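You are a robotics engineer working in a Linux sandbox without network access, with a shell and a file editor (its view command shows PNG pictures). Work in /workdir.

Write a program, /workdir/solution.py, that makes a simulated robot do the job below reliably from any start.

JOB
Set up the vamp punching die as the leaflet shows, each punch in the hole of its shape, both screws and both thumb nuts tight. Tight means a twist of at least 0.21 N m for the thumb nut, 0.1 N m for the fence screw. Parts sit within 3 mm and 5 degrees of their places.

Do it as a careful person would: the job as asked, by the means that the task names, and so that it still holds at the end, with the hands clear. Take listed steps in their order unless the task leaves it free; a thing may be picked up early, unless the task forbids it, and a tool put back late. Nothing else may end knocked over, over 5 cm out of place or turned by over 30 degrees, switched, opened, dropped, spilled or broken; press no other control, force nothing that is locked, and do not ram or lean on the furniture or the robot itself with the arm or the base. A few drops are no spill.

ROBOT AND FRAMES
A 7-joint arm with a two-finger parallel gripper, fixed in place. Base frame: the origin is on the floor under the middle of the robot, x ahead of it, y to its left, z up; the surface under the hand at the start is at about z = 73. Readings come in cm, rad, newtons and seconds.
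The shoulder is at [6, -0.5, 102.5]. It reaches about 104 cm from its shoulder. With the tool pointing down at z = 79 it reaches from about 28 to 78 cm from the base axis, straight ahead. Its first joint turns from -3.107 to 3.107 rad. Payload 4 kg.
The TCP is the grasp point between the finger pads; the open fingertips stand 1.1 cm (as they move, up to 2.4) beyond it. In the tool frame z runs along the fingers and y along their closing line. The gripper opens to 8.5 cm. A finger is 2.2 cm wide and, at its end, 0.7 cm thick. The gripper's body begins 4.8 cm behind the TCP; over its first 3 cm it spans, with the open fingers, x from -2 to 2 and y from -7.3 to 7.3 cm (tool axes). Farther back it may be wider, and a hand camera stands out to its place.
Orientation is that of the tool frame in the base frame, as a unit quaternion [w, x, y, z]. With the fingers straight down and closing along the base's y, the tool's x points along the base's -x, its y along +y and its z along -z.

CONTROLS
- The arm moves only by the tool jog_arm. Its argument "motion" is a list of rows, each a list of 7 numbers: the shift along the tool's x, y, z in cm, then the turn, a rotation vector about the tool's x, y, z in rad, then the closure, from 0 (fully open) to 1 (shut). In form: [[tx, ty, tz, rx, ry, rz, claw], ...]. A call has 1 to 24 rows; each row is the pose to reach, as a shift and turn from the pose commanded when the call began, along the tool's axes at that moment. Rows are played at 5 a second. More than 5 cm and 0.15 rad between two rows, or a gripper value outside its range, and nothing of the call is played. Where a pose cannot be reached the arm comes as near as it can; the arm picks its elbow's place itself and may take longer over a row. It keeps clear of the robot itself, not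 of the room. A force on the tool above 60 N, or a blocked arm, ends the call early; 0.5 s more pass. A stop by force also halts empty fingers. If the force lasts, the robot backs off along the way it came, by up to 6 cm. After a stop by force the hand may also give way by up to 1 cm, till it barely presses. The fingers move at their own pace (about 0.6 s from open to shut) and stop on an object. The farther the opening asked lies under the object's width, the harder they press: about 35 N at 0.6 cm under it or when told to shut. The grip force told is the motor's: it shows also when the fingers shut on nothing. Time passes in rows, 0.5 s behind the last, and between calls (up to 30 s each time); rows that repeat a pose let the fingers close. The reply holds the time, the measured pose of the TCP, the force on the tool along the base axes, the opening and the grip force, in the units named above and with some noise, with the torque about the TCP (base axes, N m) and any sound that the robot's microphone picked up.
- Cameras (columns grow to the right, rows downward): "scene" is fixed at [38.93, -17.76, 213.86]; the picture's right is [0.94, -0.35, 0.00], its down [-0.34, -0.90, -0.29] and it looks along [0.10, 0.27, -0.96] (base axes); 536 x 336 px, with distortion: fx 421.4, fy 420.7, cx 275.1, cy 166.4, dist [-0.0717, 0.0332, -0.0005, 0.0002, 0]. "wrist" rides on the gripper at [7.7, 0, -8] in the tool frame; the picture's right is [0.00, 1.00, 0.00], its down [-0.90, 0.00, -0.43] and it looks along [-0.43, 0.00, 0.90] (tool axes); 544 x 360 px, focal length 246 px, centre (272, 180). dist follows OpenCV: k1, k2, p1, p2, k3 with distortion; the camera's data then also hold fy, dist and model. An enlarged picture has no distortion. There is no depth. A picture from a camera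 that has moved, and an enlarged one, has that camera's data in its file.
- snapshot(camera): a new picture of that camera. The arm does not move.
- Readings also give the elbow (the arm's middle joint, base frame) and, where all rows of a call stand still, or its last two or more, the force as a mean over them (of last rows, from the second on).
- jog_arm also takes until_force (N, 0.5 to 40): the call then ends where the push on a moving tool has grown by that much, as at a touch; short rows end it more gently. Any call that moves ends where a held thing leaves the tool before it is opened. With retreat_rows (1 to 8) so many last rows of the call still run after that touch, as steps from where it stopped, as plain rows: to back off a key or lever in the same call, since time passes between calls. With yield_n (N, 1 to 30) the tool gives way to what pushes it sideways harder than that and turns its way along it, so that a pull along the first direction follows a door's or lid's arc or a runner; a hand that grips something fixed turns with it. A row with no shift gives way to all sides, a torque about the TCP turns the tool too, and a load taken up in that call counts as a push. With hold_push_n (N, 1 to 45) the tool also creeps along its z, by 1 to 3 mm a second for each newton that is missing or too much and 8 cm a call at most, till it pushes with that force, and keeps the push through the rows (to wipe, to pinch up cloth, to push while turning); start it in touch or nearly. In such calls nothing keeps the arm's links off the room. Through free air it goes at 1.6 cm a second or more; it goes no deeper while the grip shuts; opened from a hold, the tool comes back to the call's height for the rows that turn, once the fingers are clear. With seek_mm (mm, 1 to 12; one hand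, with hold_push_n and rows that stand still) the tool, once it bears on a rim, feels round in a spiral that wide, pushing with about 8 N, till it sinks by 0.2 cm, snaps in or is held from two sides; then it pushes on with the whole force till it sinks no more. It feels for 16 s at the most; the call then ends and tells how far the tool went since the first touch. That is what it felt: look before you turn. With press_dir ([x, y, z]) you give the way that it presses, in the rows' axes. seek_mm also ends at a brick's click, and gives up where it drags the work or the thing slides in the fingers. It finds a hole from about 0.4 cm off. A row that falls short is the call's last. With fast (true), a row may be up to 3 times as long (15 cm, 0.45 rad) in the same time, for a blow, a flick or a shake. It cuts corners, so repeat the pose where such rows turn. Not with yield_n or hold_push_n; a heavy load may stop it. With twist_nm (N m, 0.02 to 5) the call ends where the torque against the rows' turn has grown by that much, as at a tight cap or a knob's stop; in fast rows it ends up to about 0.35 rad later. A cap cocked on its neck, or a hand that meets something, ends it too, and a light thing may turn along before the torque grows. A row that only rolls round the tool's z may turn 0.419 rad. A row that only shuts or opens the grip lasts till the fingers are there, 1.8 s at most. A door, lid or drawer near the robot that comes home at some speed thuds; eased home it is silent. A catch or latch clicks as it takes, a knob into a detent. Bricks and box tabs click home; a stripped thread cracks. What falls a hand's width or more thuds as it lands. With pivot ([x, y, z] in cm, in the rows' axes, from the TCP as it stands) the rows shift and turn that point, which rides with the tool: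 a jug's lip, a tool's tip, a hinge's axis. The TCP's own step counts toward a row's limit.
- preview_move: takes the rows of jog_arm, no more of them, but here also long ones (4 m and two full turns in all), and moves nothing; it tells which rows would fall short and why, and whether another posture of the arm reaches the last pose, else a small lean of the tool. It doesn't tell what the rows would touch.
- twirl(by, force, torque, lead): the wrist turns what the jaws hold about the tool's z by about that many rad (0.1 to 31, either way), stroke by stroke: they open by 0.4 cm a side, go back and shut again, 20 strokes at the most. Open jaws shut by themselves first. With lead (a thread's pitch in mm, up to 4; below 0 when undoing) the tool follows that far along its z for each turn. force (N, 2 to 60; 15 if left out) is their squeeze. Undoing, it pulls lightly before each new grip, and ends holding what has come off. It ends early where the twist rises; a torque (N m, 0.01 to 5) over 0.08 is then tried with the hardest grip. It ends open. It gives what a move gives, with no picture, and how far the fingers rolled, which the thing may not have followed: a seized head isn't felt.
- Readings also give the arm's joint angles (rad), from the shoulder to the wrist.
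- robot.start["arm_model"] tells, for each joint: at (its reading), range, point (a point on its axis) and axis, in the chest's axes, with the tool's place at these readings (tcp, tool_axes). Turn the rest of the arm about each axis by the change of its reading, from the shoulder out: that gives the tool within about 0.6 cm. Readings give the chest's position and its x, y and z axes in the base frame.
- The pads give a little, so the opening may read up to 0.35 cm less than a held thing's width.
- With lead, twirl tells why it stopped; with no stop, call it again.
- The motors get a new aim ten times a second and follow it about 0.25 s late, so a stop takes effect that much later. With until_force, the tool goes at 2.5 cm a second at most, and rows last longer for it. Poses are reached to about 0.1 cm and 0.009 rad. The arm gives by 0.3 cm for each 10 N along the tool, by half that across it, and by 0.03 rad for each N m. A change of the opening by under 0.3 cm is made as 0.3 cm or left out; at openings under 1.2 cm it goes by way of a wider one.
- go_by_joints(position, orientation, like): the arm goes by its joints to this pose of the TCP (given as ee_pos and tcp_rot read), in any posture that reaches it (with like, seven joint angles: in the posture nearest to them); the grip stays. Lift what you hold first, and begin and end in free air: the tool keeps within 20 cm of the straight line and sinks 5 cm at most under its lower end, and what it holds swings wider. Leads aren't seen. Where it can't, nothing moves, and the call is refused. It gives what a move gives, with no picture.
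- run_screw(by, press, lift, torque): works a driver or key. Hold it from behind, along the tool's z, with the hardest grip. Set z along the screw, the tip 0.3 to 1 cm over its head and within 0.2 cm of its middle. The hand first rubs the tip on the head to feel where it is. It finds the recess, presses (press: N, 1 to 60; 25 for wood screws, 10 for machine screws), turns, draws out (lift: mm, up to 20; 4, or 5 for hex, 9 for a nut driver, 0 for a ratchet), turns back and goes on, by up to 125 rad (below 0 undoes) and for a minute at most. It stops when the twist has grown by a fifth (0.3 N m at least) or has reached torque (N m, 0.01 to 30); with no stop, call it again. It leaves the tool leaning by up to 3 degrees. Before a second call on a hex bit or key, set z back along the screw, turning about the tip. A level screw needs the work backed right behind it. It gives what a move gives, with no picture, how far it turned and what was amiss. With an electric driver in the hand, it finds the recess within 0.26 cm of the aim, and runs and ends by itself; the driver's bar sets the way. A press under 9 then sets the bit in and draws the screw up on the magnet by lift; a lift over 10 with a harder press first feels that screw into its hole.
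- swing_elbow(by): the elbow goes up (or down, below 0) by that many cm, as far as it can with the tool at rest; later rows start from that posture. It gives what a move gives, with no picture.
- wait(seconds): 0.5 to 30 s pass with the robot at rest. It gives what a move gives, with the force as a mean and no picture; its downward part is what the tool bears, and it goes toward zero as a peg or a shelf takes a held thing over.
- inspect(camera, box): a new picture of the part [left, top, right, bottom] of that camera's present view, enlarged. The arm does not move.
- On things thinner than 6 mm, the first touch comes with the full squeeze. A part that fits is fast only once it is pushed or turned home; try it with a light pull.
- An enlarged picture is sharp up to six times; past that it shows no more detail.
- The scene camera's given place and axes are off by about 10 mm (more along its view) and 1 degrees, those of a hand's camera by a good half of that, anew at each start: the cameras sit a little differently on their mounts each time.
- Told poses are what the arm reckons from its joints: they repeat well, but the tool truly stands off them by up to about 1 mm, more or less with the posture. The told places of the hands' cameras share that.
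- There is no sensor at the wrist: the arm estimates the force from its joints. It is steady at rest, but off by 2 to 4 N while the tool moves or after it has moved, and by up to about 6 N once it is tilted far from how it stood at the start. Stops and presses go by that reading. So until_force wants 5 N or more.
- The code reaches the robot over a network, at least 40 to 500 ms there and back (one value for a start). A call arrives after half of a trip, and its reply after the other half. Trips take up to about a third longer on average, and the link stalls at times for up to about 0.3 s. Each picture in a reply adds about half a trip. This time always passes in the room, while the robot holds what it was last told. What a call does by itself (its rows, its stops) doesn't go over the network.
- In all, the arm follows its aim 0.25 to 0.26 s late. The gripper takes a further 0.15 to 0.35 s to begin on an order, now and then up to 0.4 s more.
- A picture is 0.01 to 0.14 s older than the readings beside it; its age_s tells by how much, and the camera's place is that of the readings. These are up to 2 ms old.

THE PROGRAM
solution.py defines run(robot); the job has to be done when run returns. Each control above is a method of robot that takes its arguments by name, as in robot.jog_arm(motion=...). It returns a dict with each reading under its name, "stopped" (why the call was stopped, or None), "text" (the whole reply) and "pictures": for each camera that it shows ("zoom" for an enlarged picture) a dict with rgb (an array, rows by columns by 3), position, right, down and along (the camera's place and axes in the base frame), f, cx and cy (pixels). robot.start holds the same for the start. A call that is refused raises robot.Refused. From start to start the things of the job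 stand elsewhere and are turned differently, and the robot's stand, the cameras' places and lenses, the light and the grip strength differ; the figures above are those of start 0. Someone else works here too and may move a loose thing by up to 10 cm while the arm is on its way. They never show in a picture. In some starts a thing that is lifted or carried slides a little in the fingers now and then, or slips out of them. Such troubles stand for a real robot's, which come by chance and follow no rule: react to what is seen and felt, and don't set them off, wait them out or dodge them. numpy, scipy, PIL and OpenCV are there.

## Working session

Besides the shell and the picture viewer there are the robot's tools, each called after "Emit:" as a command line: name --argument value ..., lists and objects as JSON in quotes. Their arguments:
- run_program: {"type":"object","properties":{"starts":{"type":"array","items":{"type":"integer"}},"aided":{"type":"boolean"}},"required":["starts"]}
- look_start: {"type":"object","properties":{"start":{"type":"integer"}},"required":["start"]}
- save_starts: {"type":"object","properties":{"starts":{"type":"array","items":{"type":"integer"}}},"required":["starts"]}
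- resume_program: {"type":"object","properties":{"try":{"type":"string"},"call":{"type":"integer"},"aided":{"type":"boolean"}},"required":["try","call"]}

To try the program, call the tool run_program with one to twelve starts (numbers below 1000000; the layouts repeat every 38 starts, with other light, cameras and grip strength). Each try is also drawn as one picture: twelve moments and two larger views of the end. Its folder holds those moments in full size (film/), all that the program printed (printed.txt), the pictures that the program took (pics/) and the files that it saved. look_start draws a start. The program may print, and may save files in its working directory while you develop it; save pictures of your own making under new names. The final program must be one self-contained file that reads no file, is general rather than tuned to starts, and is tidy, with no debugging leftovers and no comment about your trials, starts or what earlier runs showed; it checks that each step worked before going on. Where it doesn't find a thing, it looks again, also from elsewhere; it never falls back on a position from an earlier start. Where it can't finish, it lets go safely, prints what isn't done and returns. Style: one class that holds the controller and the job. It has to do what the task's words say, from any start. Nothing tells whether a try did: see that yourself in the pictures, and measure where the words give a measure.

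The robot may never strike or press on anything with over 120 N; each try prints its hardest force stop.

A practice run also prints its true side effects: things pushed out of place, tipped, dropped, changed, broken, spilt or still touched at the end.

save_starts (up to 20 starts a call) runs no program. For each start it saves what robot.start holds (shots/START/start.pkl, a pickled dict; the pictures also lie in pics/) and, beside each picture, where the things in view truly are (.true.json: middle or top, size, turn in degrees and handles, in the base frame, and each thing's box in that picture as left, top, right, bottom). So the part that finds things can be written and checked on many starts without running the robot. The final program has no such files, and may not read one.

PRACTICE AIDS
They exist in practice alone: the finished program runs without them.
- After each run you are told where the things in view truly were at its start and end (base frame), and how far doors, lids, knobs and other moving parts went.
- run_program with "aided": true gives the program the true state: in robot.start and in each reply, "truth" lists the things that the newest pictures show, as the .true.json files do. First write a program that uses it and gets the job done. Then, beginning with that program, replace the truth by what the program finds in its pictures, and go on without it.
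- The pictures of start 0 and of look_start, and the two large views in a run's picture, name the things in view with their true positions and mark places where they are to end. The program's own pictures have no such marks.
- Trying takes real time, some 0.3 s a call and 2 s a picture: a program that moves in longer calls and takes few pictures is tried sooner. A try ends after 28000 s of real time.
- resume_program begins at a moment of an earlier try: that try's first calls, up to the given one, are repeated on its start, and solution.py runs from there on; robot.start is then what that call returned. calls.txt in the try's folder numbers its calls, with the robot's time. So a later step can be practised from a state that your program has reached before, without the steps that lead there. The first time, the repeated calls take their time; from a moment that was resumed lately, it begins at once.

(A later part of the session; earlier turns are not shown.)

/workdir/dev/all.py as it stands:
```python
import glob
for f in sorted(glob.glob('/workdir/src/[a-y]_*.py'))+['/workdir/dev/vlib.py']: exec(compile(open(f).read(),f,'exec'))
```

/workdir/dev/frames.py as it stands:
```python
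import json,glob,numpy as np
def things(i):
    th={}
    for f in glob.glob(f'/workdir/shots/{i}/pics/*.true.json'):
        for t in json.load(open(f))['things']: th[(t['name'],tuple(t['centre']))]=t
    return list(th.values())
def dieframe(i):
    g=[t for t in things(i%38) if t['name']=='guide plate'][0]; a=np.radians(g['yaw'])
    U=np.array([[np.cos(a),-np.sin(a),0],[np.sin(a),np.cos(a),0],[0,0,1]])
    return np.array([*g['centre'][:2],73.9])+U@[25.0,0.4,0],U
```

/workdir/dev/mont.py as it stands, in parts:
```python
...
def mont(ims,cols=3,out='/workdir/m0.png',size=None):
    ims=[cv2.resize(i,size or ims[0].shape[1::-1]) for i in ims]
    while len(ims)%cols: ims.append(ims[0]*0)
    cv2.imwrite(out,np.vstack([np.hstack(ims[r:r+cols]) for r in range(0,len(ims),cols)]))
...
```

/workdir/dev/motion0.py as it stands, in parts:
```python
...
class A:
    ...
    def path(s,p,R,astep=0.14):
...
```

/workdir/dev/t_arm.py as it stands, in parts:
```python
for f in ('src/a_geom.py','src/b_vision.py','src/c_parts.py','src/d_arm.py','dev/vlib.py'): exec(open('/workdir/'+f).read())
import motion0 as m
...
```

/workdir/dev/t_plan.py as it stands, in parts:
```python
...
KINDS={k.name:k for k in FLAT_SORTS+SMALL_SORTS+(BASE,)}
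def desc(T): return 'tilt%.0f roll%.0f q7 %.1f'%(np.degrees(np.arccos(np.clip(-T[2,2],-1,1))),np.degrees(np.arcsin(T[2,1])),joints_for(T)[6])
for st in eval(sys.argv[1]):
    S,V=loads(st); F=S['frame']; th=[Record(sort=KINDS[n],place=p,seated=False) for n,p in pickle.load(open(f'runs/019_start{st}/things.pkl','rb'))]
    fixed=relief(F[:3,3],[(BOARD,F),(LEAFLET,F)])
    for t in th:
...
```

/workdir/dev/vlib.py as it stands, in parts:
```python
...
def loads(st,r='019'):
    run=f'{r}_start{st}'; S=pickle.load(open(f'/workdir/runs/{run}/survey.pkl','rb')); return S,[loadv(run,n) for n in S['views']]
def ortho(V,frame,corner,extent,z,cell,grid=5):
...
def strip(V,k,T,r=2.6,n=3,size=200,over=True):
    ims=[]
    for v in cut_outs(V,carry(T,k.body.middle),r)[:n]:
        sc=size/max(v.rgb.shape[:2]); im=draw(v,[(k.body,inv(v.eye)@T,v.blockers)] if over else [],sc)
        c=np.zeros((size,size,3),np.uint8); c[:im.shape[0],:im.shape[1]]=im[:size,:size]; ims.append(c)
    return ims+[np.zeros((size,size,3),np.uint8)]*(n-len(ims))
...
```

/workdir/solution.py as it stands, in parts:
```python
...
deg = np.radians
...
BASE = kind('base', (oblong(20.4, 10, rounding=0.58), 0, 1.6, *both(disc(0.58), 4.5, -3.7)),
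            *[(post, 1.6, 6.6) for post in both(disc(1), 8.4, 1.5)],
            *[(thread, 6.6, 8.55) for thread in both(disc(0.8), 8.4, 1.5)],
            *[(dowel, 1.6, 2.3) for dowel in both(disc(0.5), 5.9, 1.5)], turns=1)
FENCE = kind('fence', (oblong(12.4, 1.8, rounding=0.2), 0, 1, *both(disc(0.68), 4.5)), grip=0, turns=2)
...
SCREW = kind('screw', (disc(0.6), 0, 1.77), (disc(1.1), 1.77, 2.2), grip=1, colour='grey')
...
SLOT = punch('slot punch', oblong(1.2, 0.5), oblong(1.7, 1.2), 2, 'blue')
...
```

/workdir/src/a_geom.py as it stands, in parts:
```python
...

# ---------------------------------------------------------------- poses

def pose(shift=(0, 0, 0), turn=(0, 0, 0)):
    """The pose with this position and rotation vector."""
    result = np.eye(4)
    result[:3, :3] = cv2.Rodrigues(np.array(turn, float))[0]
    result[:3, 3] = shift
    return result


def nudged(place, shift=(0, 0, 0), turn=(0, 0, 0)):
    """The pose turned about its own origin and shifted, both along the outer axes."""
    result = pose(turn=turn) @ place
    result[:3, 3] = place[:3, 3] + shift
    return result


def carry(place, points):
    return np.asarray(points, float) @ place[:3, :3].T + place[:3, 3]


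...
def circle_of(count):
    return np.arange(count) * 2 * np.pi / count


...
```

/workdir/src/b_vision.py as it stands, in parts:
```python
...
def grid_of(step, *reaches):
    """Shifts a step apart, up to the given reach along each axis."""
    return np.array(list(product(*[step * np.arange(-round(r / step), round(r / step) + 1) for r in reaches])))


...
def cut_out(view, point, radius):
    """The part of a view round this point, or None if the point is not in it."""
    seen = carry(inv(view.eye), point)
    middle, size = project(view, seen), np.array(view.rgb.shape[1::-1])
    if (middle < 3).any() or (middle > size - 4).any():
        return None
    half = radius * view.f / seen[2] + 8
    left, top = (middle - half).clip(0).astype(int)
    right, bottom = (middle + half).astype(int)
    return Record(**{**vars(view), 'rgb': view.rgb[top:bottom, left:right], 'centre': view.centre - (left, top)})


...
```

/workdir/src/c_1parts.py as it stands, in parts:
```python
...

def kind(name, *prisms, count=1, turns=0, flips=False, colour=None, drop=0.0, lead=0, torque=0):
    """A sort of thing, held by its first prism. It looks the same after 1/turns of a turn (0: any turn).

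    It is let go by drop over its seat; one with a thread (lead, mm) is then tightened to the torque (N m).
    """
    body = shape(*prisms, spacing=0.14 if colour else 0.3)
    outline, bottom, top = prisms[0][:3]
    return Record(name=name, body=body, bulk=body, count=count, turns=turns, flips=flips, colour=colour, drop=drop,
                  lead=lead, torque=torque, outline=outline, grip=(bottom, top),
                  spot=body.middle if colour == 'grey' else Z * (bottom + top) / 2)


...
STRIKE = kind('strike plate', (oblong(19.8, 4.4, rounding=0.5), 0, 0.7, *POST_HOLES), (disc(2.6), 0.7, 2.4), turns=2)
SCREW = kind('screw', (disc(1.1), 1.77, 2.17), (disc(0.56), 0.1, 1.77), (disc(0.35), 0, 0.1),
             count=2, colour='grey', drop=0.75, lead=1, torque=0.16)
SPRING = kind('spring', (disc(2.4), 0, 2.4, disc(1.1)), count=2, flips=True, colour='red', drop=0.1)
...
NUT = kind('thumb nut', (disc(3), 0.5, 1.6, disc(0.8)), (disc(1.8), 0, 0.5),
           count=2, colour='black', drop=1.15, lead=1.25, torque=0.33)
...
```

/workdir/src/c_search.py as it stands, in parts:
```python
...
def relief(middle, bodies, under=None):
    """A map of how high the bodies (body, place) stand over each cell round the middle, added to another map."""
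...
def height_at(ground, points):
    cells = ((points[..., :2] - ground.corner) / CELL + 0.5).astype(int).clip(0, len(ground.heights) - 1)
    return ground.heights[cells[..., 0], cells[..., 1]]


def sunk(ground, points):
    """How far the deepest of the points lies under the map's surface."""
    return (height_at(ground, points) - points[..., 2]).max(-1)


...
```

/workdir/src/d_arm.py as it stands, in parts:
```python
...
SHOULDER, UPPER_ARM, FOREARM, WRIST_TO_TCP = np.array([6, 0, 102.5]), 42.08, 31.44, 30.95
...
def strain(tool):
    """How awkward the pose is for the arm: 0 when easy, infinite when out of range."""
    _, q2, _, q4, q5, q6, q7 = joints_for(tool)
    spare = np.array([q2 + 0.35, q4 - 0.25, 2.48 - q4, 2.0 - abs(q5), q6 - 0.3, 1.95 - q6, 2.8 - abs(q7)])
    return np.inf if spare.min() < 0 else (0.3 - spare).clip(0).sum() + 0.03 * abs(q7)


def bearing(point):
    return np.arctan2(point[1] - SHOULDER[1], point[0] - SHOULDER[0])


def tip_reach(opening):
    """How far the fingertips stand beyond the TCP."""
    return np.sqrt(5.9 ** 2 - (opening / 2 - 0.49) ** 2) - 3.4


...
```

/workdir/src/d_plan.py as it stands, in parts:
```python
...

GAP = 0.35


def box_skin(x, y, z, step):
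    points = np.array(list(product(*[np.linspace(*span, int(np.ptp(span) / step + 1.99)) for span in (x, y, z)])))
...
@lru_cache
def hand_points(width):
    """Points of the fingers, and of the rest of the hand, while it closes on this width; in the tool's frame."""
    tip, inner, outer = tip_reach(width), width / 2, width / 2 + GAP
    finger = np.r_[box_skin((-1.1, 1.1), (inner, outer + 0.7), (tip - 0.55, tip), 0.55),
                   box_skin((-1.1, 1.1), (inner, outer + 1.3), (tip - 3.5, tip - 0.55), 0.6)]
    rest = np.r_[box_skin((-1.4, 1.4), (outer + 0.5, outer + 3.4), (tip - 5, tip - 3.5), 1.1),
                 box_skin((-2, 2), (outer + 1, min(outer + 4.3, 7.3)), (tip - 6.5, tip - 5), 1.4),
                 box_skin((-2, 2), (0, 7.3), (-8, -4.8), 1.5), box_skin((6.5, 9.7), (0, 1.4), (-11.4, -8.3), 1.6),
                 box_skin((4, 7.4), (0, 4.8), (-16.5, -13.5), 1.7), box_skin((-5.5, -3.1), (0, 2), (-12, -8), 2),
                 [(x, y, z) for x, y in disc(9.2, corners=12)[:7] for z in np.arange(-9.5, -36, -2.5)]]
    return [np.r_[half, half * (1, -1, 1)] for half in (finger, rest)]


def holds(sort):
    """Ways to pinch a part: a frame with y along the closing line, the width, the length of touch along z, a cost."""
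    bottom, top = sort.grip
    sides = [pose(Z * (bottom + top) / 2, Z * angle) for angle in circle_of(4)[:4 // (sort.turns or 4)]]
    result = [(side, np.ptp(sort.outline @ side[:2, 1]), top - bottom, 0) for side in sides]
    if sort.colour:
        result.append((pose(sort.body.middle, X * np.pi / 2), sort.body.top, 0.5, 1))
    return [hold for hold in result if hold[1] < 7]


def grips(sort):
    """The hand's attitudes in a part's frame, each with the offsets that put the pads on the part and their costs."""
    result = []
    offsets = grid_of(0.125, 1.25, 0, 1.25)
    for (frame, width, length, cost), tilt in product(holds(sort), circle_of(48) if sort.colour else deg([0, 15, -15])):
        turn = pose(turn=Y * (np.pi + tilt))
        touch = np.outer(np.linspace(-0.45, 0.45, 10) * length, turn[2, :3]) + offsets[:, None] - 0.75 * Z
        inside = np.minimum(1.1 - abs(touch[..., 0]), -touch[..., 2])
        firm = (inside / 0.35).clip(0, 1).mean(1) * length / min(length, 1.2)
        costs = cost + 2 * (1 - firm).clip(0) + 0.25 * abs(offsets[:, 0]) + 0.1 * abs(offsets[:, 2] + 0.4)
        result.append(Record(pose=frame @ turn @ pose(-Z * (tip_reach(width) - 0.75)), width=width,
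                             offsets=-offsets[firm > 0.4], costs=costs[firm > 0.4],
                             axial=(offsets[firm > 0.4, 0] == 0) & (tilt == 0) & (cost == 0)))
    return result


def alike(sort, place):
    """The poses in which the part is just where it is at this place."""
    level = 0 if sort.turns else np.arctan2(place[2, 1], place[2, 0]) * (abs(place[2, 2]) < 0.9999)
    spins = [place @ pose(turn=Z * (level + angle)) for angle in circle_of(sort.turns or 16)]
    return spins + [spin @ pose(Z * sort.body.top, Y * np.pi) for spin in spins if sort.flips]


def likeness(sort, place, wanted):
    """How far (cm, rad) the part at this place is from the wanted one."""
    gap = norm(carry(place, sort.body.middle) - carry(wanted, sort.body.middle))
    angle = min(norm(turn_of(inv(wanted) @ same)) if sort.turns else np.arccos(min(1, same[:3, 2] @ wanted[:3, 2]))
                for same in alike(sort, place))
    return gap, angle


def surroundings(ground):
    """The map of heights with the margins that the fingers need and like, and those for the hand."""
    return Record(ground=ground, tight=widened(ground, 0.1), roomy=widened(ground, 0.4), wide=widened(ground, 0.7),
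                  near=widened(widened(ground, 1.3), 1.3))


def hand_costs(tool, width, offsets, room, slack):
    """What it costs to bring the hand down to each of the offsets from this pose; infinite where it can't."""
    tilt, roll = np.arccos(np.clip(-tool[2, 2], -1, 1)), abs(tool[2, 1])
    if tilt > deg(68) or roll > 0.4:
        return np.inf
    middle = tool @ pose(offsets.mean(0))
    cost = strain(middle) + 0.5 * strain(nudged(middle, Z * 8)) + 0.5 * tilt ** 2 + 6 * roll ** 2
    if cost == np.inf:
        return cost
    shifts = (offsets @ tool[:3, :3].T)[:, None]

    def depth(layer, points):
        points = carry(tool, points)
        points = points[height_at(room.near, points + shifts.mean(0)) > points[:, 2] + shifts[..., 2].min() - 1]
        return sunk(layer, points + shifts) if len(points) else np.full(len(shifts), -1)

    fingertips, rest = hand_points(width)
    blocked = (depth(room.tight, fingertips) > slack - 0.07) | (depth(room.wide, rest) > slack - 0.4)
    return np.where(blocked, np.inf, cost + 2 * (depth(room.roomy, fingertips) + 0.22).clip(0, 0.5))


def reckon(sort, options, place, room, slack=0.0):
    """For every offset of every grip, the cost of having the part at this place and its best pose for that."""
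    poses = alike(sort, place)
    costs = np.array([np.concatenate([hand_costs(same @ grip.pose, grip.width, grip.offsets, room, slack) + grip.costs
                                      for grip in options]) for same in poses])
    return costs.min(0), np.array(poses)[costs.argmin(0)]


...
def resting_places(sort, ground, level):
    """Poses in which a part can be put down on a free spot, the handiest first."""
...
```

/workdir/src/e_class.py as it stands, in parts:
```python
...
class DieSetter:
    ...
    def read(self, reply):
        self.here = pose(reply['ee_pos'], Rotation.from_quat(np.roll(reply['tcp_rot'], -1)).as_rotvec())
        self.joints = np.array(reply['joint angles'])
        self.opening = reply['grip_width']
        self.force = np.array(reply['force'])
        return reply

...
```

```bash
cd /workdir && cat > /tmp/t.py <<'E'
exec(open('/workdir/dev/all.py').read())
S,V=loads(0); F=S['frame']
room=surroundings(relief(F[:3,3],[(BOARD,F),(LEAFLET,F),(BASE.body,F)]))
G=grips(SCREW); print([len(g.offsets) for g in G][:50])
P=resting_places(SCREW,room.ground,F[2,3]); print(len(P))
for p in P[3:4]:
    print(inv(F)@p)
    for gi,g in enumerate(G[:48]):
        cs=[np.min(hand_costs(s@g.pose,g.width,g.offsets,room,0)+g.costs) for s in alike(SCREW,p)]
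        seat=F@pose((4.5,-3.7,1.61))
        cs2=[np.min(hand_costs(s@g.pose,g.width,g.offsets,room,0)+g.costs) for s in alike(SCREW,seat)]
        if np.isfinite(min(cs)) or np.isfinite(min(cs2)): print(gi*7.5,np.round(min(cs),2),np.argmin(cs),np.round(min(cs2),2))
E
python3 /tmp/t.py
```

```text
[225, 225, 225, 225, 225, 225, 225, 225, 225, 225, 225, 225, 225, 225, 225, 225, 225, 225, 225, 225, 225, 225, 225, 225, 225, 225, 225, 225, 225, 225, 225, 225, 225, 225, 225, 225, 225, 225, 225, 225, 225, 225, 225, 225, 225, 225, 225, 225, 225, 225]
6
[[ -0.      0.067   0.998 -19.828]
 [  0.     -0.998   0.067  -3.928]
 [  1.      0.      0.      0.55 ]
 [  0.      0.      0.      1.   ]]
0.0 inf 0 0.0
7.5 inf 0 0.01
15.0 inf 0 0.1
22.5 inf 0 0.16
30.0 inf 0 0.23
37.5 inf 0 0.32
45.0 inf 0 0.42
52.5 1.43 0 0.54
60.0 1.25 0 0.66
67.5 1.11 0 0.81
75.0 0.89 0 inf
82.5 0.51 0 inf
90.0 0.24 0 inf
97.5 0.53 0 inf
105.0 0.93 0 inf
112.5 1.16 0 inf
120.0 1.32 0 inf
127.5 1.5 0 inf
135.0 1.62 0 inf
142.5 1.78 0 inf
150.0 1.93 0 inf
225.0 1.55 8 inf
232.5 1.43 8 inf
240.0 1.25 8 inf
247.5 1.11 8 inf
255.0 0.89 8 inf
262.5 0.51 8 inf
270.0 0.24 8 inf
277.5 0.53 8 inf
285.0 0.93 8 inf
292.5 1.16 8 inf
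300.0 1.32 8 0.66
307.5 1.5 8 0.44
315.0 inf 0 0.34
322.5 inf 0 0.25
330.0 inf 0 0.17
337.5 inf 0 0.11
345.0 inf 0 0.04
352.5 inf 0 0.01
```

```bash
cd /workdir && cat > /tmp/t.py <<'E'
exec(open('/workdir/dev/all.py').read())
KINDS={k.name:k for k in FLAT_SORTS+SMALL_SORTS+(BASE,)}
S,V=loads(0); F=S['frame']; th=[Record(sort=KINDS[n],place=p,seated=False) for n,p in pickle.load(open(f'runs/019_start0/things.pkl','rb'))]
for t in th:
    if t.sort is FENCE: t.place=F@LEAFLET_STEPS[0][1]
t=[t for t in th if t.sort is SCREW][0]
room=surroundings(relief(F[:3,3],[(BOARD,F),(LEAFLET,F)]+[(o.sort.bulk,o.place) for o in th if o is not t]))
G=grips(SCREW); P=resting_places(SCREW,room.ground,F[2,3]); print(len(P), (inv(F)@P[0])[:3,3], norm(P[0][:2,3]-SHOULDER[:2]))
a,_=reckon(SCREW,G,t.place,room); b,_=reckon(SCREW,G,F@pose((-4.5,-3.7,1.61)),room)
f=lambda c: ' '.join('%.1f'%x if np.isfinite(x) else '-' for x in c.reshape(96,-1)[:48].min(1))
print(f(a)); print(f(b))
for p in P: print(f(reckon(SCREW,G,p,room)[0]))
E
python3 /tmp/t.py 2>&1 | tail -12
```

```text
6 [ 14.36  -10.074   0.55 ] 54.444031507318336
- - - - - 1.8 1.5 1.4 1.2 1.1 1.0 0.6 2.0 - - - - - - - - - - - - - - - - - - - 1.9 - - - 2.0 0.6 1.1 1.2 1.4 1.7 1.9 2.2 2.6 - - -
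0.0 0.1 0.2 0.3 0.4 0.5 0.6 0.7 0.9 1.1 - - - - - - - - - - - - - - - - - - - - - - - - - - - - - - 0.8 0.7 0.6 0.4 0.4 0.3 0.1 0.1
- - - - - - - - - - - - - - - - - - - - - - - - - - - - - - - - 1.3 1.1 0.8 0.5 0.2 0.6 - - - - - - - - - -
- - - - - - 1.5 1.4 1.4 1.3 1.1 0.6 0.3 0.6 1.0 1.3 1.5 1.7 - - - - - - - - - - - - - 1.5 1.2 1.1 0.9 0.5 0.2 0.5 1.0 1.3 1.5 1.6 - - - - - -
- - - - - - 1.5 1.4 1.4 1.3 1.1 0.6 0.3 0.6 1.0 1.3 1.5 1.7 - - - - - - - - - - - - - 1.5 1.2 1.1 0.9 0.5 0.2 0.5 1.0 1.3 1.5 1.6 - - - - - -
- - - - - - - 1.4 1.3 1.1 0.9 0.5 0.2 0.5 0.9 1.2 1.3 1.5 1.6 1.7 - - - - - - - - - - - 1.4 1.3 1.1 0.9 0.5 0.2 0.5 0.9 1.2 1.3 1.5 1.6 - - - - -
- - - - - - - 1.4 1.3 1.1 0.9 0.5 0.2 0.5 0.9 1.2 1.3 1.5 1.6 1.7 - - - - - - - - - - - - 1.3 1.1 0.9 0.5 0.2 0.5 0.9 1.2 1.3 1.5 1.6 1.7 - - - -
- - - - - - - - 1.4 1.1 0.8 0.5 0.2 0.5 - - - - - - - - - - - - - - - - - - - - - - - - - - - - - - - - - -
```

```bash
cd /workdir && python3 - <<'E'
p='src/d_plan.py'; s=open(p).read()
i=s.index('def grips('); j=s.index('def alike(')
s=s[:i]+'''def grips(sort):
    """The hand's attitudes in a part's frame, each with the offsets that put the pads on the part and their costs."""
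    result = []
    offsets = grid_of(0.125, 1.25, 0, 1.25)
    for (frame, width, length, cost), tilt in product(holds(sort), circle_of(48) if sort.colour else deg([0, 15, -15])):
        turn = pose(turn=Y * (np.pi + tilt))
        touch = np.outer(np.linspace(-0.45, 0.45, 10) * length, turn[2, :3]) + offsets[:, None] - 0.75 * Z
        inside = np.minimum(1.1 - abs(touch[..., 0]), -touch[..., 2])
        firm = (inside / 0.35).clip(0, 1).mean(1) * length / min(length, 1.2)
        costs = cost + 2 * (1 - firm).clip(0) + 0.25 * abs(offsets[:, 0]) + 0.1 * abs(offsets[:, 2] + 0.4)
        grip = Record(pose=frame @ turn @ pose(-Z * (tip_reach(width) - 0.75)), width=width, offsets=-offsets)
        result += priced(grip, np.where(firm > 0.4, costs, np.inf))
    return result


def priced(grip, costs):
    """A list with the grip at these costs, less the offsets that are ruled out; empty if all are."""
    keep = np.isfinite(costs)
    return [Record(pose=grip.pose, width=grip.width, offsets=grip.offsets[keep], costs=costs[keep])] * bool(keep.any())


def axial(options):
    """The grips that hold a part from above and on its axis."""
    return [kept for grip in options if grip.pose[2, 2] < -0.9999
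            for kept in priced(grip, np.where(grip.offsets[:, 0] == 0, grip.costs, np.inf))]


def cheapest(options):
    """The best of the grips, with its best offset alone; None if there are none."""
    if not options:
        return None
    grip = min(options, key=lambda option: option.costs.min())
    best = grip.costs.argmin()
    return Record(pose=grip.pose @ pose(grip.offsets[best]), width=grip.width, offsets=np.zeros((1, 3)),
                  costs=grip.costs[[best]])


'''+s[j:]
i=s.index('def hand_costs(')
s=s[:i]+'''def hand_costs(tool, grip, room, slack=0.0):
    """What it costs to bring the hand down to each of the grip's offsets from this pose; infinite where it can't."""
    tilt, roll = np.arccos(min(1, -tool[2, 2] * 0.999999)), abs(tool[2, 1])
    cost = 0.5 * tilt ** 2 + 6 * roll ** 2 if tilt < deg(64) and roll < 0.4 else np.inf
    if cost < np.inf:
        middle = tool @ pose(grip.offsets.mean(0))
        cost += strain(middle) + 0.5 * strain(nudged(middle, Z * 7))
    if cost == np.inf:
        return np.full(len(grip.offsets), np.inf)
    shifts = (grip.offsets @ tool[:3, :3].T)[:, None]

    def depth(layer, points):
        points = carry(tool, points)
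        points = points[height_at(room.near, points + shifts.mean(0)) > points[:, 2] + shifts[..., 2].min() - 1]
        return sunk(layer, points + shifts) if len(points) else np.full(len(shifts), -1)

    fingertips, rest = hand_points(grip.width)
    blocked = (depth(room.tight, fingertips) > slack - 0.07) | (depth(room.wide, rest) > slack - 0.4)
    return np.where(blocked, np.inf, cost + 2 * (depth(room.roomy, fingertips) + 0.22).clip(0, 0.5))


def narrowed(options, sort, place, room):
    """The grips with which the part can be taken from this place or put there, with the cost of that added."""
    poses = alike(sort, place)
    return [kept for grip in options for kept in
            priced(grip, grip.costs + np.min([hand_costs(same @ grip.pose, grip, room) for same in poses], axis=0))]


def tool_for(grip, sort, place, room, slack=0.01):
    """The best pose of the tool while this one grip has the part at the place; None if there is none."""
    cost, tool = min(((hand_costs(same @ grip.pose, grip, room, slack)[0], same @ grip.pose)
                      for same in alike(sort, place)), key=lambda option: option[0])
    return tool if cost < np.inf else None


def free_spots(ground, level):
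    """Points on the bare board with room round them, in easy reach; the best first."""
    bare = (abs(ground.heights[::5, ::5] - level) < 0.05).astype(np.uint8)
    room = cv2.distanceTransform(bare, cv2.DIST_L2, 5).ravel() * 5 * CELL
    points = np.indices(bare.shape).reshape(2, -1).T * 5 * CELL + ground.corner
    merit = np.where(room > 2.5, room.clip(0, 7) - 0.15 * abs(norm(points - SHOULDER[:2], axis=1) - 56), -np.inf)
    result = []
    while len(result) < 6 and merit.max() > -np.inf:
        result.append(np.r_[points[merit.argmax()], level])
        merit[norm(points - result[-1][:2], axis=1) < 6] = -np.inf
    return result


def resting_places(sort, ground, level):
    """Poses in which a part can be put down on a free spot, each with a cost."""
    lying = [(heading, 85 if sort is SCREW else 90, 0.3 * sort.flips) for heading in (75, -75, 110, -110, 0, 180)]
    upright = [(heading, 0, 1.5 * (sort.body.top > 3)) for heading in (0, 90, 45, -45)[:4 if sort.turns else 1]]
    result = []
    for (rank, spot), (heading, tilt, cost) in product(enumerate(free_spots(ground, level)),
                                                       lying * bool(sort.colour) + upright * (sort is not SCREW)):
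        place = pose(spot, Z * (bearing(spot) + deg(heading))) @ pose(turn=-Y * deg(tilt)) @ pose(-sort.body.middle)
        points = carry(place, sort.body.points)
        if height_at(ground, points).max() < level + 0.05:
            result.append((cost + 0.08 * rank, nudged(place, Z * (level - points[:, 2].min()))))
    return result


def choose_grip(sort, place, seat, room, level):
    """A grip on the part, and where to take it with that: to its seat, or to a spot that allows a better grip."""
    options = grips(sort)
    picks = narrowed(options, sort, place, room)
    puts = narrowed(axial(options) if sort is NUT else options, sort, seat, room)
    direct = cheapest(narrowed(axial(picks) if sort is NUT else picks, sort, seat, room))
    plans = [(direct.costs[0], direct, seat)] if direct else []
    if not direct or direct.costs[0] > 2.5:
        stops = []
        for cost, stop in resting_places(sort, room.wide, level):
            onward = cheapest(narrowed(puts, sort, stop, room))
            stops.append((cost + (onward.costs[0] if onward else 20), stop))
        for cost, stop in sorted(stops, key=lambda option: option[0]):
            first = cheapest(narrowed(picks, sort, stop, room))
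            if first and (cost < 20 or likeness(sort, place, stop)[1] > 0.5):
                plans.append((cost + first.costs[0], first, stop))
            if len(plans) > 5:
                break
    return min(plans, key=lambda plan: plan[0], default=(0, None, None))[1:]
'''
open(p,'w').write(s)
p='src/c_1parts.py'; s=open(p).read(); s=s.replace('drop=0.75','drop=1.05'); open(p,'w').write(s)
p='dev/t_plan.py'; s=open(p).read()
i=s.index('        G=grips'); 
s=s[:i]+'''        goal=nudged(F@seat,Z*sort.drop); D=inv(F)@t.place
        s='%d %-8s at %s t%.0f r%.0f:'%(st,sort.name[:8],np.round(D[:3,3],1),np.degrees(np.arccos(np.clip(D[2,2],-1,1))),norm(t.place[:2,3]-SHOULDER[:2])); worst=0
        for leg in range(4):
            g,to=choose_grip(sort,t.place,goal,room,F[2,3])
            if g is None: s+=' FAIL'; worst=9; break
            s+=' | %.1f w%.1f %s > %s'%(g.costs[0],g.width,desc(tool_for(g,sort,t.place,room)),desc(tool_for(g,sort,to,room))); t.place=to; worst=max(worst,g.costs[0],2*leg)
            if to is goal: break
        if len(sys.argv)>2 or worst>1.9: print(s,'%.0fs'%(time.process_time()-t0),flush=True)
        t.place=F@seat; t.seated=True
'''
s=s.replace("'tilt%.0f roll%.0f q7 %.1f'","'t%.0f r%.0f q%.1f'").replace("    fixed=relief","    for t in th:\n        if t.sort is STRIKE: t.place[2,3]=F[2,3]\n    fixed=relief")
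open(p,'w').write(s)
E
export OPENBLAS_NUM_THREADS=1; (python3 dev/t_plan.py 0,2,4 > /tmp/a.txt 2>&1 & python3 dev/t_plan.py 11,13,16 > /tmp/b.txt 2>&1; wait); cat /tmp/a.txt /tmp/b.txt
```

```text
0 screw    at [-11.1 -16.4   0.2] t82 r40: | 0.8 w1.1 t0 r0 q-1.2 > t3 r0 q-1.8 | 1.7 w1.1 t63 r-0 q2.4 > t22 r-0 q-0.4 4s
0 screw    at [ -9.1 -12.3   0.3] t83 r44: | 0.5 w1.1 t0 r-0 q-0.1 > t3 r0 q-1.8 | 1.7 w1.1 t63 r-0 q2.4 > t22 r0 q0.8 4s
0 pad      at [-27.7   7.9  -0. ] t0 r65: | 1.9 w4.6 t0 r-0 q-1.6 > t0 r-0 q-1.3 0s
0 slot pun at [ -4.2 -15.2   0.6] t90 r42: | 2.3 w1.7 t30 r1 q0.6 > t60 r0 q-2.4 | 0.1 w1.7 t0 r0 q-1.6 > t0 r-0 q0.2 1s
0 slot pun at [39.5  7.5  0.6] t90 r84: | 2.5 w1.7 t30 r-0 q-0.5 > t60 r0 q-0.1 | 0.1 w1.7 t0 r0 q0.8 > t0 r-0 q0.3 1s
0 bush     at [ 12.3 -25.5  -0. ] t91 r41: | 0.3 w1.9 t9 r0 q0.6 > t8 r0 q1.1 | 2.4 w1.9 t30 r0 q2.1 > t60 r0 q-0.4 11s
0 thumb nu at [ 4.  12.3 -0. ] t0 r71: | 0.6 w3.0 t15 r-0 q0.4 > t15 r0 q1.6 | 0.1 w3.0 t0 r0 q-0.0 > t0 r-0 q0.1 1s
2 screw    at [  4.6 -13.9   0.2] t80 r40: | 2.3 w1.1 t50 r-0 q-2.7 > t30 r-0 q-0.4 1s
2 screw    at [-2.4 -9.2  0.7] t97 r42: | 1.1 w1.1 t0 r0 q0.4 > t13 r-0 q1.1 | 1.7 w1.1 t63 r-0 q2.6 > t23 r-0 q-0.1 3s
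2 pad      at [-22.    8.5   0. ] t0 r60: | 1.9 w4.6 t0 r0 q1.4 > t0 r-0 q-1.4 0s
2 slot pun at [36.6  6.5  0.7] t91 r74: FAIL 1s
2 thumb nu at [18.6 12.5  0. ] t0 r69: | 0.9 w3.0 t8 r-0 q-2.8 > t8 r0 q-0.0 | 0.1 w3.0 t0 r0 q-0.0 > t0 r-0 q0.0 2s
4 screw    at [11.3  2.7  0.2] t84 r62: | 0.8 w1.1 t1 r0 q-0.7 > t3 r0 q1.8 | 1.7 w1.1 t63 r-0 q-2.5 > t23 r0 q-0.3 4s
4 screw    at [-12.8  -0.7   0.3] t83 r50: FAIL 4s
4 pad      at [-22.    8.5   0. ] t0 r59: | 1.9 w4.6 t0 r-0 q1.5 > t0 r0 q-1.2 0s
4 slot pun at [39.1  4.5  0.6] t89 r81: FAIL 1s
4 slot pun at [-4.6  8.5  0.6] t88 r61: FAIL 1s
11 screw    at [-8.3 -7.6  0.3] t83 r53: FAIL 2s
11 screw    at [13.4  6.4  0.2] t83 r70: FAIL 2s
11 pad      at [-22.    8.5  -0. ] t0 r71: | 2.1 w4.6 t0 r0 q1.3 > t0 r-0 q-1.5 0s
11 slot pun at [-7.2 12.5  0.7] t65 r73: FAIL 1s
11 slot pun at [ 36.9 -11.9   0.7] t91 r65: FAIL 1s
13 fence    at [13.6  6.7  0. ] t0 r56: FAIL 0s
13 screw    at [ 13.1 -15.    0.2] t80 r37: | 2.4 w1.1 t50 r-0 q-0.3 > t30 r-0 q2.5 1s
13 screw    at [-13.7  -4.    0.3] t86 r40: FAIL 3s
13 slot pun at [40.1  5.8  0.6] t90 r70: FAIL 1s
13 slot pun at [  9.2 -14.8   0.6] t90 r35: | 2.5 w1.7 t30 r-2 q-0.3 > t60 r0 q-2.4 | 0.1 w1.7 t0 r0 q-1.6 > t0 r-0 q0.3 1s
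13 thumb nu at [ -6.4 -18.2  -0. ] t0 r26: | 0.5 w3.0 t15 r0 q-0.1 > t15 r0 q-0.0 | 0.1 w3.0 t0 r0 q-0.0 > t0 r-0 q0.0 2s
16 screw    at [  6.1 -16.3   0.2] t80 r38: | 2.7 w1.1 t50 r-0 q-2.8 > t30 r-0 q-0.2 2s
16 screw    at [-14.8  17.6  -0.7] t60 r62: FAIL 2s
16 slot pun at [40.6 -9.3  0.6] t90 r69: FAIL 1s
16 slot pun at [7.5 9.7 0.6] t92 r60: FAIL 1s
16 thumb nu at [28.8 12.3  0. ] t0 r74: | 0.5 w3.0 t8 r0 q-2.4 > t8 r0 q-0.0 | 0.1 w3.0 t0 r0 q-0.0 > t0 r-0 q-0.2 2s
```

```bash
cd /workdir && cat > /tmp/t.py <<'E'
exec(open('/workdir/dev/all.py').read())
ims=[]
for st,(u,v) in ((4,(-12.8,-0.7)),(11,(-8.3,-7.6)),(11,(13.4,6.4)),(13,(13.6,6.7)),(13,(-13.7,-4)),(11,(36.9,-11.9)),(4,(-4.6,8.5)),(16,(7.5,9.7))):
    S,V=loads(st); ims.append(ortho(V,S['frame'],(u-8,v-8),(16,16),0.6,0.05,grid=0))
mont(ims,4,'/workdir/m0.png')
KINDS={k.name:k for k in FLAT_SORTS+SMALL_SORTS+(BASE,)}
S,V=loads(11); F=S['frame']; th=[Record(sort=KINDS[n],place=p,seated=False) for n,p in pickle.load(open(f'runs/019_start11/things.pkl','rb'))]
t=[t for t in th if t.sort is SLOT][1]
room=surroundings(relief(F[:3,3],[(BOARD,F),(LEAFLET,F)]+[(o.sort.bulk,o.place) for o in th if o is not t]))
print(inv(F)@t.place); print(len(narrowed(grips(SLOT),SLOT,t.place,room)), len(free_spots(room.wide,F[2,3])), len(resting_places(SLOT,room.wide,F[2,3])), F[2,3], np.unique(np.round(room.ground.heights,2),return_counts=True)[1][:20], F[:3,2])
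E
python3 /tmp/t.py
```

```text
[[ -0.463   0.016   0.886  36.868]
 [  0.886   0.017   0.463 -11.941]
 [ -0.008   1.     -0.022   0.678]
 [  0.      0.      0.      1.   ]]
35 6 60 73.8798509730308 [714500 256004      1      1      1      1      1      1      1      1      1      1      2      1      1      2      1      1      3      2] [-0. -0.  1.]
```

View /workdir/m0.png

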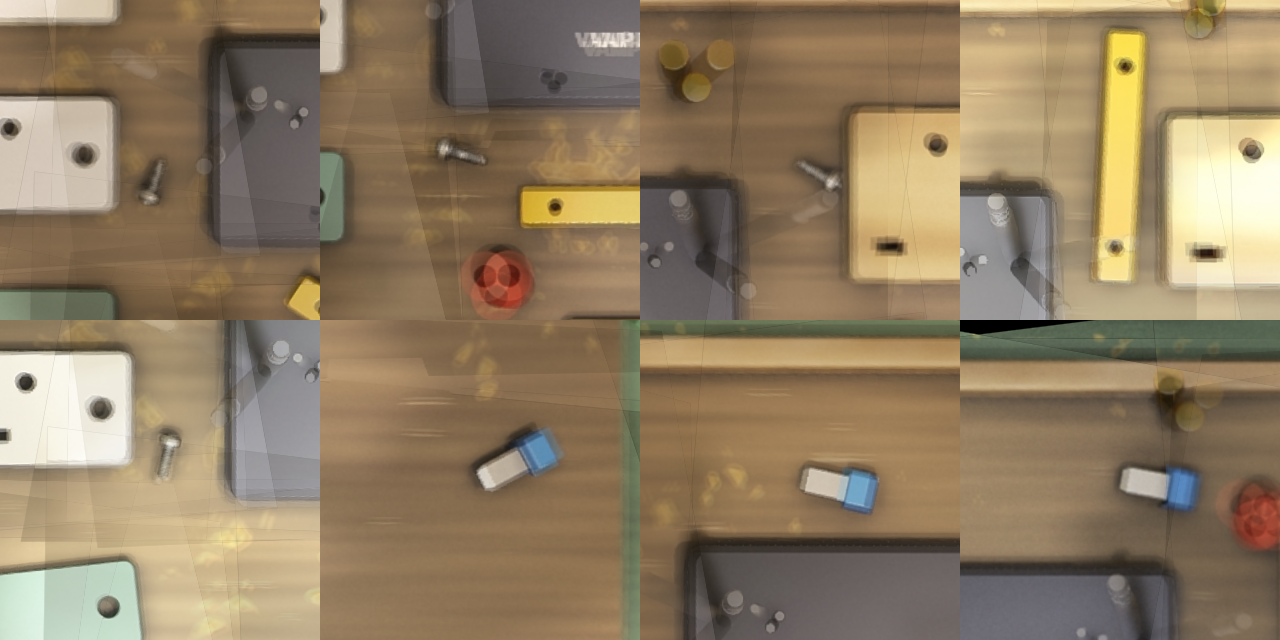

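```bash
cd /workdir && python3 - <<'E'
p='src/d_plan.py'; s=open(p).read()
s=s.replace('GAP = 0.35\n\n\n','')
s=s.replace('''def hand_points(width):
    """Points of the fingers, and of the rest of the hand, while it closes on this width; in the tool's frame."""
    tip, inner, outer = tip_reach(width), width / 2, width / 2 + GAP''','''def hand_points(width, opening):
    """Points of the fingers, and of the rest of the hand, while it closes from the opening to the width."""
    tip, inner, outer = tip_reach(width), width / 2, opening / 2''')
i=s.index('def holds('); j=s.index('def axial(')
s=s[:i]+'''def holds(sort):
    """Ways to pinch a part: a frame with y along the closing line, the width, the length of touch along z, a cost."""
    result = []
    for number, (outline, bottom, top, *_) in enumerate(sort.prisms[:2 if sort.body.top > 2 and sort.colour else 1]):
        for angle, aside in product(circle_of(4)[:4 // (sort.turns or 4)], [0] if sort.colour else [0, 2, -2, 4, -4]):
            frame = pose((aside, 0, (bottom + top) / 2), Z * angle)
            result.append((frame, np.ptp(outline @ frame[:2, 1]), top - bottom, number + 0.4 * abs(aside)))
    if sort.colour:
        result.append((pose(sort.body.middle, X * sort.lying), sort.body.top, 0.5, 1.2))
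    return [hold for hold in result if hold[1] < 7]


def grips(sort, gap):
    """The hand's attitudes in a part's frame, each with the offsets that put the pads on the part and their costs."""
    result = []
    offsets = grid_of(0.125, 1.25, 0, 1.25)

    def within_pads(points):
        points = points + offsets[:, None] - 0.75 * Z
        return np.minimum(1.1 - abs(points[..., 0]), -points[..., 2])

    for frame, width, length, cost in holds(sort):
        points = carry(inv(frame), sort.body.points)
        wider = points[abs(points[:, 1]) > width / 2 + 0.12]
        for tilt in circle_of(48) if sort.colour else deg([0, 7.5, -7.5, 15, -15]):
            turn = pose(turn=Y * (np.pi + tilt))
            touch = within_pads(np.outer(np.linspace(-0.45, 0.45, 10) * length, turn[2, :3]))
            firm = (touch / 0.35).clip(0, 1).mean(1) * length / min(length, 1.2)
            costs = cost + 2 * (1 - firm).clip(0) + 0.25 * abs(offsets[:, 0]) + 0.1 * abs(offsets[:, 2] + 0.4)
            costs[(firm < 0.4) | (within_pads(wider @ turn[:3, :3]) > -0.15).any(1)] = np.inf
            result += priced(Record(pose=frame @ turn @ pose(-Z * (tip_reach(width) - 0.75)), offsets=-offsets,
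                                    width=width, opening=np.ptp(points[:, 1]) + 2 * gap), costs)
    return result


def priced(grip, costs):
    """A list with the grip at these costs, less the offsets that are ruled out; empty if all are."""
    keep = np.isfinite(costs)
    return [changed(grip, offsets=grip.offsets[keep], costs=costs[keep])] * bool(keep.any())


'''+s[j:]
s=s.replace('''    return Record(pose=grip.pose @ pose(grip.offsets[best]), width=grip.width, offsets=np.zeros((1, 3)),
                  costs=grip.costs[[best]])''','''    return changed(grip, pose=grip.pose @ pose(grip.offsets[best]), offsets=np.zeros((1, 3)), costs=grip.costs[[best]])''')
s=s.replace('hand_points(grip.width)','hand_points(grip.width, grip.opening)')
s=s.replace('''    lying = [(heading, 85 if sort is SCREW else 90, 0.3 * sort.flips) for heading in (75, -75, 110, -110, 0, 180)]
    upright = [(heading, 0, 1.5 * (sort.body.top > 3)) for heading in (0, 90, 45, -45)[:4 if sort.turns else 1]]
    result = []
    for (rank, spot), (heading, tilt, cost) in product(enumerate(free_spots(ground, level)),
                                                       lying * bool(sort.colour) + upright * (sort is not SCREW)):
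        place = pose(spot, Z * (bearing(spot) + deg(heading))) @ pose(turn=-Y * deg(tilt)) @ pose(-sort.body.middle)
''','''    ways = []
    if sort.colour:
        ways += [(heading, sort.lying, 0.3 * sort.flips) for heading in (0, 180, -25, -155, 25, 155, 90, -90)]
    if sort not in (SCREW, SLOT):
        ways += [(heading, 0, 1.5 * (sort.body.top > 3)) for heading in (0, 90, 45, -45)[:4 if sort.turns else 1]]
    result = []
    for (rank, spot), (heading, tilt, cost) in product(enumerate(free_spots(ground, level)), ways):
        place = pose(spot, Z * (bearing(spot) + deg(heading))) @ pose(turn=X * tilt) @ pose(-sort.body.middle)
''')
s=s.replace('def choose_grip(sort, place, seat, room, level):','def choose_grip(sort, place, seat, room, level, gap):').replace('options = grips(sort)','options = grips(sort, gap)')
s=s.replace("if not direct or direct.costs[0] > 2.5:","if picks and (not direct or direct.costs[0] > 2.5):")
open(p,'w').write(s)
p='src/c_1parts.py'; s=open(p).read()
s=s.replace("colour=None, drop=0.0, lead=0, torque=0):","colour=None, lying=90, drop=0.0, lead=0, torque=0):")
s=s.replace("lead=lead, torque=torque, outline=outline,","lead=lead, torque=torque, lying=deg(lying), prisms=prisms, outline=outline,")
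s=s.replace("count=2, colour='grey', drop","count=2, colour='grey', lying=82, drop")
open(p,'w').write(s)
p='src/a_geom.py'; s=open(p).read()
s=s.replace('''# ---------------------------------------------------------------- poses
''','''def changed(record, **fields):
    return Record(**{**vars(record), **fields})


# ---------------------------------------------------------------- poses
''')
open(p,'w').write(s)
p='src/b_vision.py'; s=open(p).read()
s=s.replace("return Record(**{**vars(view), 'rgb': view.rgb[top:bottom, left:right], 'centre': view.centre - (left, top)})","return changed(view, rgb=view.rgb[top:bottom, left:right], centre=view.centre - (left, top))")
open(p,'w').write(s)
p='dev/t_plan.py'; s=open(p).read()
s=s.replace("            g,to=choose_grip(sort,t.place,goal,room,F[2,3])\n","            g,to=choose_grip(sort,t.place,goal,room,F[2,3],0.35)\n            if g is None: s+=' TIGHT'; g,to=choose_grip(sort,t.place,goal,room,F[2,3],0.17)\n").replace("worst>1.9","worst>2.4 or 'TIGHT' in s or leg>1")
open(p,'w').write(s)
E
sed -i 's/if sort not in (SCREW, SLOT):/if sort is not SCREW and sort is not SLOT:/' src/d_plan.py
export OPENBLAS_NUM_THREADS=1; (python3 dev/t_plan.py 0,2,4,9,10 > /tmp/a.txt 2>&1 & python3 dev/t_plan.py 11,13,14,16,19 > /tmp/b.txt 2>&1; wait); cat /tmp/a.txt /tmp/b.txt
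```

```text
0 slot pun at [ -4.2 -15.2   0.6] t90 r42: | 0.3 w1.7 t1 r1 q1.5 > t0 r0 q-0.0 | 0.1 w1.7 t0 r0 q-0.0 > t0 r0 q-1.1 | 0.1 w1.7 t0 r0 q-1.1 > t0 r0 q-0.0 | 0.1 w1.7 t0 r0 q-0.0 > t0 r0 q-1.1 3s
0 slot pun at [39.5  7.5  0.6] t90 r84: | 1.8 w1.7 t23 r-0 q-0.3 > t23 r-0 q1.9 | 0.1 w1.7 t0 r-0 q1.2 > t0 r-0 q0.0 | 0.1 w1.7 t0 r-0 q0.0 > t0 r-0 q1.2 | 0.1 w1.7 t0 r-0 q1.2 > t0 r-0 q0.0 3s
2 slot pun at [36.6  6.5  0.7] t91 r74: | 1.8 w3.7 t5 r-1 q-0.8 > t0 r0 q-0.0 | 0.1 w1.7 t0 r0 q-1.6 > t0 r0 q-0.0 | 0.1 w1.7 t0 r0 q-0.0 > t0 r0 q-1.1 | 0.1 w1.7 t0 r0 q-1.1 > t0 r0 q-0.0 3s
4 slot pun at [39.1  4.5  0.6] t89 r81: TIGHT | 3.6 w3.7 t25 r1 q-2.6 > t23 r0 q-0.0 | 0.1 w1.7 t0 r0 q-1.6 > t0 r0 q-0.0 | 0.1 w1.7 t0 r0 q-0.0 > t0 r0 q-1.1 | 0.1 w1.7 t0 r0 q-1.1 > t0 r0 q-0.0 3s
4 slot pun at [-4.6  8.5  0.6] t88 r61: | 1.7 w3.7 t2 r2 q0.0 > t0 r0 q-0.0 | 0.1 w1.7 t0 r0 q-1.6 > t0 r0 q-0.0 | 0.1 w1.7 t0 r0 q-0.0 > t0 r0 q-1.1 | 0.1 w1.7 t0 r0 q-1.1 > t0 r0 q-0.0 3s
9 screw    at [32.4 15.4  1.1] t56 r76: TIGHT FAIL 3s
9 screw    at [15.9 15.1  1.3] t55 r69: TIGHT FAIL 3s
9 diamond  at [34.2 17.7 -0.8] t38 r79: TIGHT FAIL 1s
9 slot pun at [32.6 -0.5  0.7] t91 r63: | 0.4 w1.7 t3 r-3 q-1.5 > t0 r0 q-1.1 | 0.1 w1.7 t0 r0 q-1.1 > t0 r0 q-0.0 | 0.1 w1.7 t0 r0 q-0.0 > t0 r0 q-1.1 | 0.1 w1.7 t0 r0 q-1.1 > t0 r0 q-0.0 3s
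9 slot pun at [5.2 9.  0.6] t89 r61: | 1.8 w3.7 t3 r1 q0.2 > t0 r0 q0.4 | 0.1 w1.7 t0 r0 q-1.1 > t0 r0 q-0.0 | 0.1 w1.7 t0 r0 q-0.0 > t0 r0 q-1.1 | 0.1 w1.7 t0 r0 q-1.1 > t0 r0 q-0.0 3s
10 fence    at [-10.2  13.1  -0. ] t0 r75: TIGHT FAIL 0s
10 screw    at [ 9.8 18.6 -0.7] t58 r80: TIGHT FAIL 2s
10 screw    at [10.  16.6 -0.8] t56 r78: TIGHT FAIL 2s
10 pad      at [-22.    8.5   0. ] t0 r73: | 2.4 w4.6 t8 r0 q1.3 > t7 r-0 q-1.7 0s
10 slot pun at [-10.1  10.    0.6] t90 r71: | 1.2 w1.2 t2 r2 q0.7 > t0 r-0 q0.0 | 0.1 w1.7 t0 r-0 q0.0 > t0 r-0 q1.2 | 0.1 w1.7 t0 r-0 q1.2 > t0 r-0 q0.0 | 0.1 w1.7 t0 r-0 q0.0 > t0 r-0 q1.2 3s
10 slot pun at [36.2 -0.9  0.6] t89 r70: | 0.6 w1.7 t8 r0 q-0.5 > t7 r0 q-1.3 | 0.1 w1.7 t0 r0 q-1.1 > t0 r0 q-0.0 | 0.1 w1.7 t0 r0 q-0.0 > t0 r0 q-1.1 | 0.1 w1.7 t0 r0 q-1.1 > t0 r0 q-0.0 3s
11 screw    at [-8.3 -7.6  0.3] t83 r53: | 2.6 w2.2 t1 r-1 q2.7 > t1 r1 q-0.1 | 1.6 w1.1 t60 r-0 q2.4 > t22 r-0 q-0.6 5s
11 screw    at [13.4  6.4  0.2] t83 r70: TIGHT FAIL 3s
11 slot pun at [-7.2 12.5  0.7] t65 r73: | 1.8 w1.7 t25 r-3 q-0.3 > t0 r0 q-1.1 | 0.1 w1.7 t0 r0 q-1.1 > t0 r0 q-0.0 | 0.1 w1.7 t0 r0 q-0.0 > t0 r0 q-1.1 | 0.1 w1.7 t0 r0 q-1.1 > t0 r0 q-0.0 3s
11 slot pun at [ 36.9 -11.9   0.7] t91 r65: | 0.2 w1.7 t1 r0 q-0.4 > t0 r0 q-1.1 | 0.1 w1.7 t0 r0 q-1.1 > t0 r0 q-0.0 | 0.1 w1.7 t0 r0 q-0.0 > t0 r0 q-1.1 | 0.1 w1.7 t0 r0 q-1.1 > t0 r0 q-0.0 3s
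13 fence    at [13.6  6.7  0. ] t0 r56: | 2.9 w1.8 t7 r-0 q0.4 > t8 r-0 q2.0 1s
13 screw    at [-13.7  -4.    0.3] t86 r40: | 2.6 w2.2 t1 r-1 q1.3 > t2 r2 q0.0 | 1.6 w1.1 t60 r-0 q2.5 > t23 r-0 q-0.0 5s
13 slot pun at [40.1  5.8  0.6] t90 r70: | 0.3 w1.7 t1 r1 q2.1 > t0 r0 q-0.0 | 0.1 w1.7 t0 r0 q-0.0 > t0 r0 q-1.1 | 0.1 w1.7 t0 r0 q-1.1 > t0 r0 q-0.0 | 0.1 w1.7 t0 r0 q-0.0 > t0 r0 q-1.1 3s
13 slot pun at [  9.2 -14.8   0.6] t90 r35: | 0.6 w1.7 t2 r-2 q-0.6 > t0 r0 q-1.1 | 0.1 w1.7 t0 r0 q-1.1 > t0 r0 q-0.0 | 0.1 w1.7 t0 r0 q-0.0 > t0 r0 q-1.1 | 0.1 w1.7 t0 r0 q-1.1 > t0 r0 q-0.0 3s
14 screw    at [16.  15.   1.3] t56 r77: TIGHT FAIL 2s
14 slot pun at [32.9 -4.   0.6] t90 r71: | 0.3 w1.7 t2 r2 q0.4 > t0 r-0 q1.2 | 0.1 w1.7 t0 r-0 q1.2 > t0 r-0 q0.0 | 0.1 w1.7 t0 r-0 q0.0 > t0 r-0 q1.2 | 0.1 w1.7 t0 r-0 q1.2 > t0 r-0 q0.0 4s
14 slot pun at [ -2.8 -13.5   0.6] t90 r44: | 1.7 w3.7 t2 r0 q-2.2 > t0 r0 q-0.0 | 0.1 w1.7 t0 r0 q-1.6 > t0 r0 q-0.0 | 0.1 w1.7 t0 r0 q-0.0 > t0 r0 q-1.1 | 0.1 w1.7 t0 r0 q-1.1 > t0 r0 q-0.0 4s
16 screw    at [  6.1 -16.3   0.2] t80 r38: | 2.7 w1.1 t50 r-0 q-2.8 > t30 r-0 q-0.2 3s
16 screw    at [-14.8  17.6  -0.7] t60 r62: TIGHT FAIL 3s
16 slot pun at [40.6 -9.3  0.6] t90 r69: | 0.3 w1.7 t2 r2 q0.2 > t0 r-0 q0.0 | 0.1 w1.7 t0 r-0 q0.0 > t0 r-0 q1.2 | 0.1 w1.7 t0 r-0 q1.2 > t0 r-0 q0.0 | 0.1 w1.7 t0 r-0 q0.0 > t0 r-0 q1.2 3s
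16 slot pun at [7.5 9.7 0.6] t92 r60: | 1.9 w3.7 t4 r-2 q0.4 > t0 r0 q0.0 | 2.9 w1.7 t60 r-0 q2.5 > t30 r0 q-0.9 2s
19 screw    at [11.8 18.  -0.8] t57 r67: TIGHT FAIL 2s
19 screw    at [14.3 18.  -0.7] t61 r68: TIGHT FAIL 3s
19 slot pun at [10.8 13.4  0.7] t91 r63: TIGHT FAIL 1s
19 slot pun at [35.7 -0.7  0.7] t91 r66: | 0.4 w1.7 t4 r3 q0.6 > t0 r-0 q-1.2 | 0.1 w1.7 t0 r-0 q-1.2 > t0 r-0 q0.0 | 0.1 w1.7 t0 r-0 q0.0 > t0 r-0 q1.2 | 0.1 w1.7 t0 r-0 q1.2 > t0 r-0 q0.0 3s
```

```bash
cd /workdir && cat > /tmp/t.py <<'E'
exec(open('/workdir/dev/all.py').read())
KINDS={k.name:k for k in FLAT_SORTS+SMALL_SORTS+(BASE,)}
ims=[]
for st,name,k,r in ((10,'fence',0,8),(19,'slot punch',0,3.5),(11,'screw',1,3),(2,'round punch',1,3.5)):
    S,V=loads(st); T=[p for n,p in pickle.load(open(f'runs/019_start{st}/things.pkl','rb')) if n==name][k]
    print(st,name,(inv(S['frame'])@T)[:3].round(2).tolist())
    ims+=strip(V,KINDS[name],T,r=r,n=3,size=300)
mont(ims,6,'/workdir/m0.png')
E
python3 /tmp/t.py; python3 - <<'E'
import sys; sys.path.insert(0,'/workdir/dev')
from frames import *
for i in range(20):
    o,U=dieframe(i)
    for t in things(i):
        if t['name'] in('brass fence',): print(i,np.round((t['centre']-o)@U,1),round((t['yaw']-np.degrees(np.arctan2(U[1,0],U[0,0]))+90)%180-90),t['tilt'],end=' | ')
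E
```

```text
10 fence [[-1.0, -0.01, -0.0, -10.23], [0.01, -1.0, -0.0, 13.08], [-0.0, -0.0, 1.0, -0.0]]
19 slot punch [[0.19, 0.0, 0.98, 10.84], [0.98, -0.06, -0.19, 13.38], [0.05, 1.0, -0.01, 0.67]]
11 screw [[0.11, 0.52, 0.85, 13.4], [-0.06, 0.86, -0.51, 6.39], [-0.99, 0.0, 0.12, 0.2]]
2 round punch [[-0.06, -1.0, -0.0, 6.06], [0.49, -0.03, 0.87, -24.67], [-0.87, 0.05, 0.49, -0.44]]
0 [ 11.3 -10.9   0.5] -12 0 | 1 [ 10.2 -13.3   0.5] -89 0 | 2 [ 10.6 -16.1   0.5] 79 0 | 3 [ 0.  -9.9  0.5] 0 0 | 4 [ -0.8 -10.6   0.5] -33 0 | 5 [-4.6 -9.4  0.5] -12 0 | 6 [ 8.2 -9.7  0.5] 0 0 | 7 [  2.9 -12.    0.5] -48 0 | 8 [-4.1 -9.2  0.5] 20 0 | 9 [-3.4 10.1  0.5] -9 0 | 10 [-10.2  13.1   0.5] -1 0 | 11 [ 0.  -9.9  0.5] 0 0 | 12 [-0.  -9.9  0.5] 0 0 | 13 [13.6  6.8  0.5] 87 0 | 14 [  4.5 -12.1   0.5] 19 0 | 15 [-0.  -9.9  0.5] 0 0 | 16 [ -5.  -12.5   0.5] 66 0 | 17 [ -2.  -10.3   0.5] 5 0 | 18 [ 6.3 -9.1  0.5] 8 0 | 19 [11.9 -9.6  0.5] 23 0 | 
```

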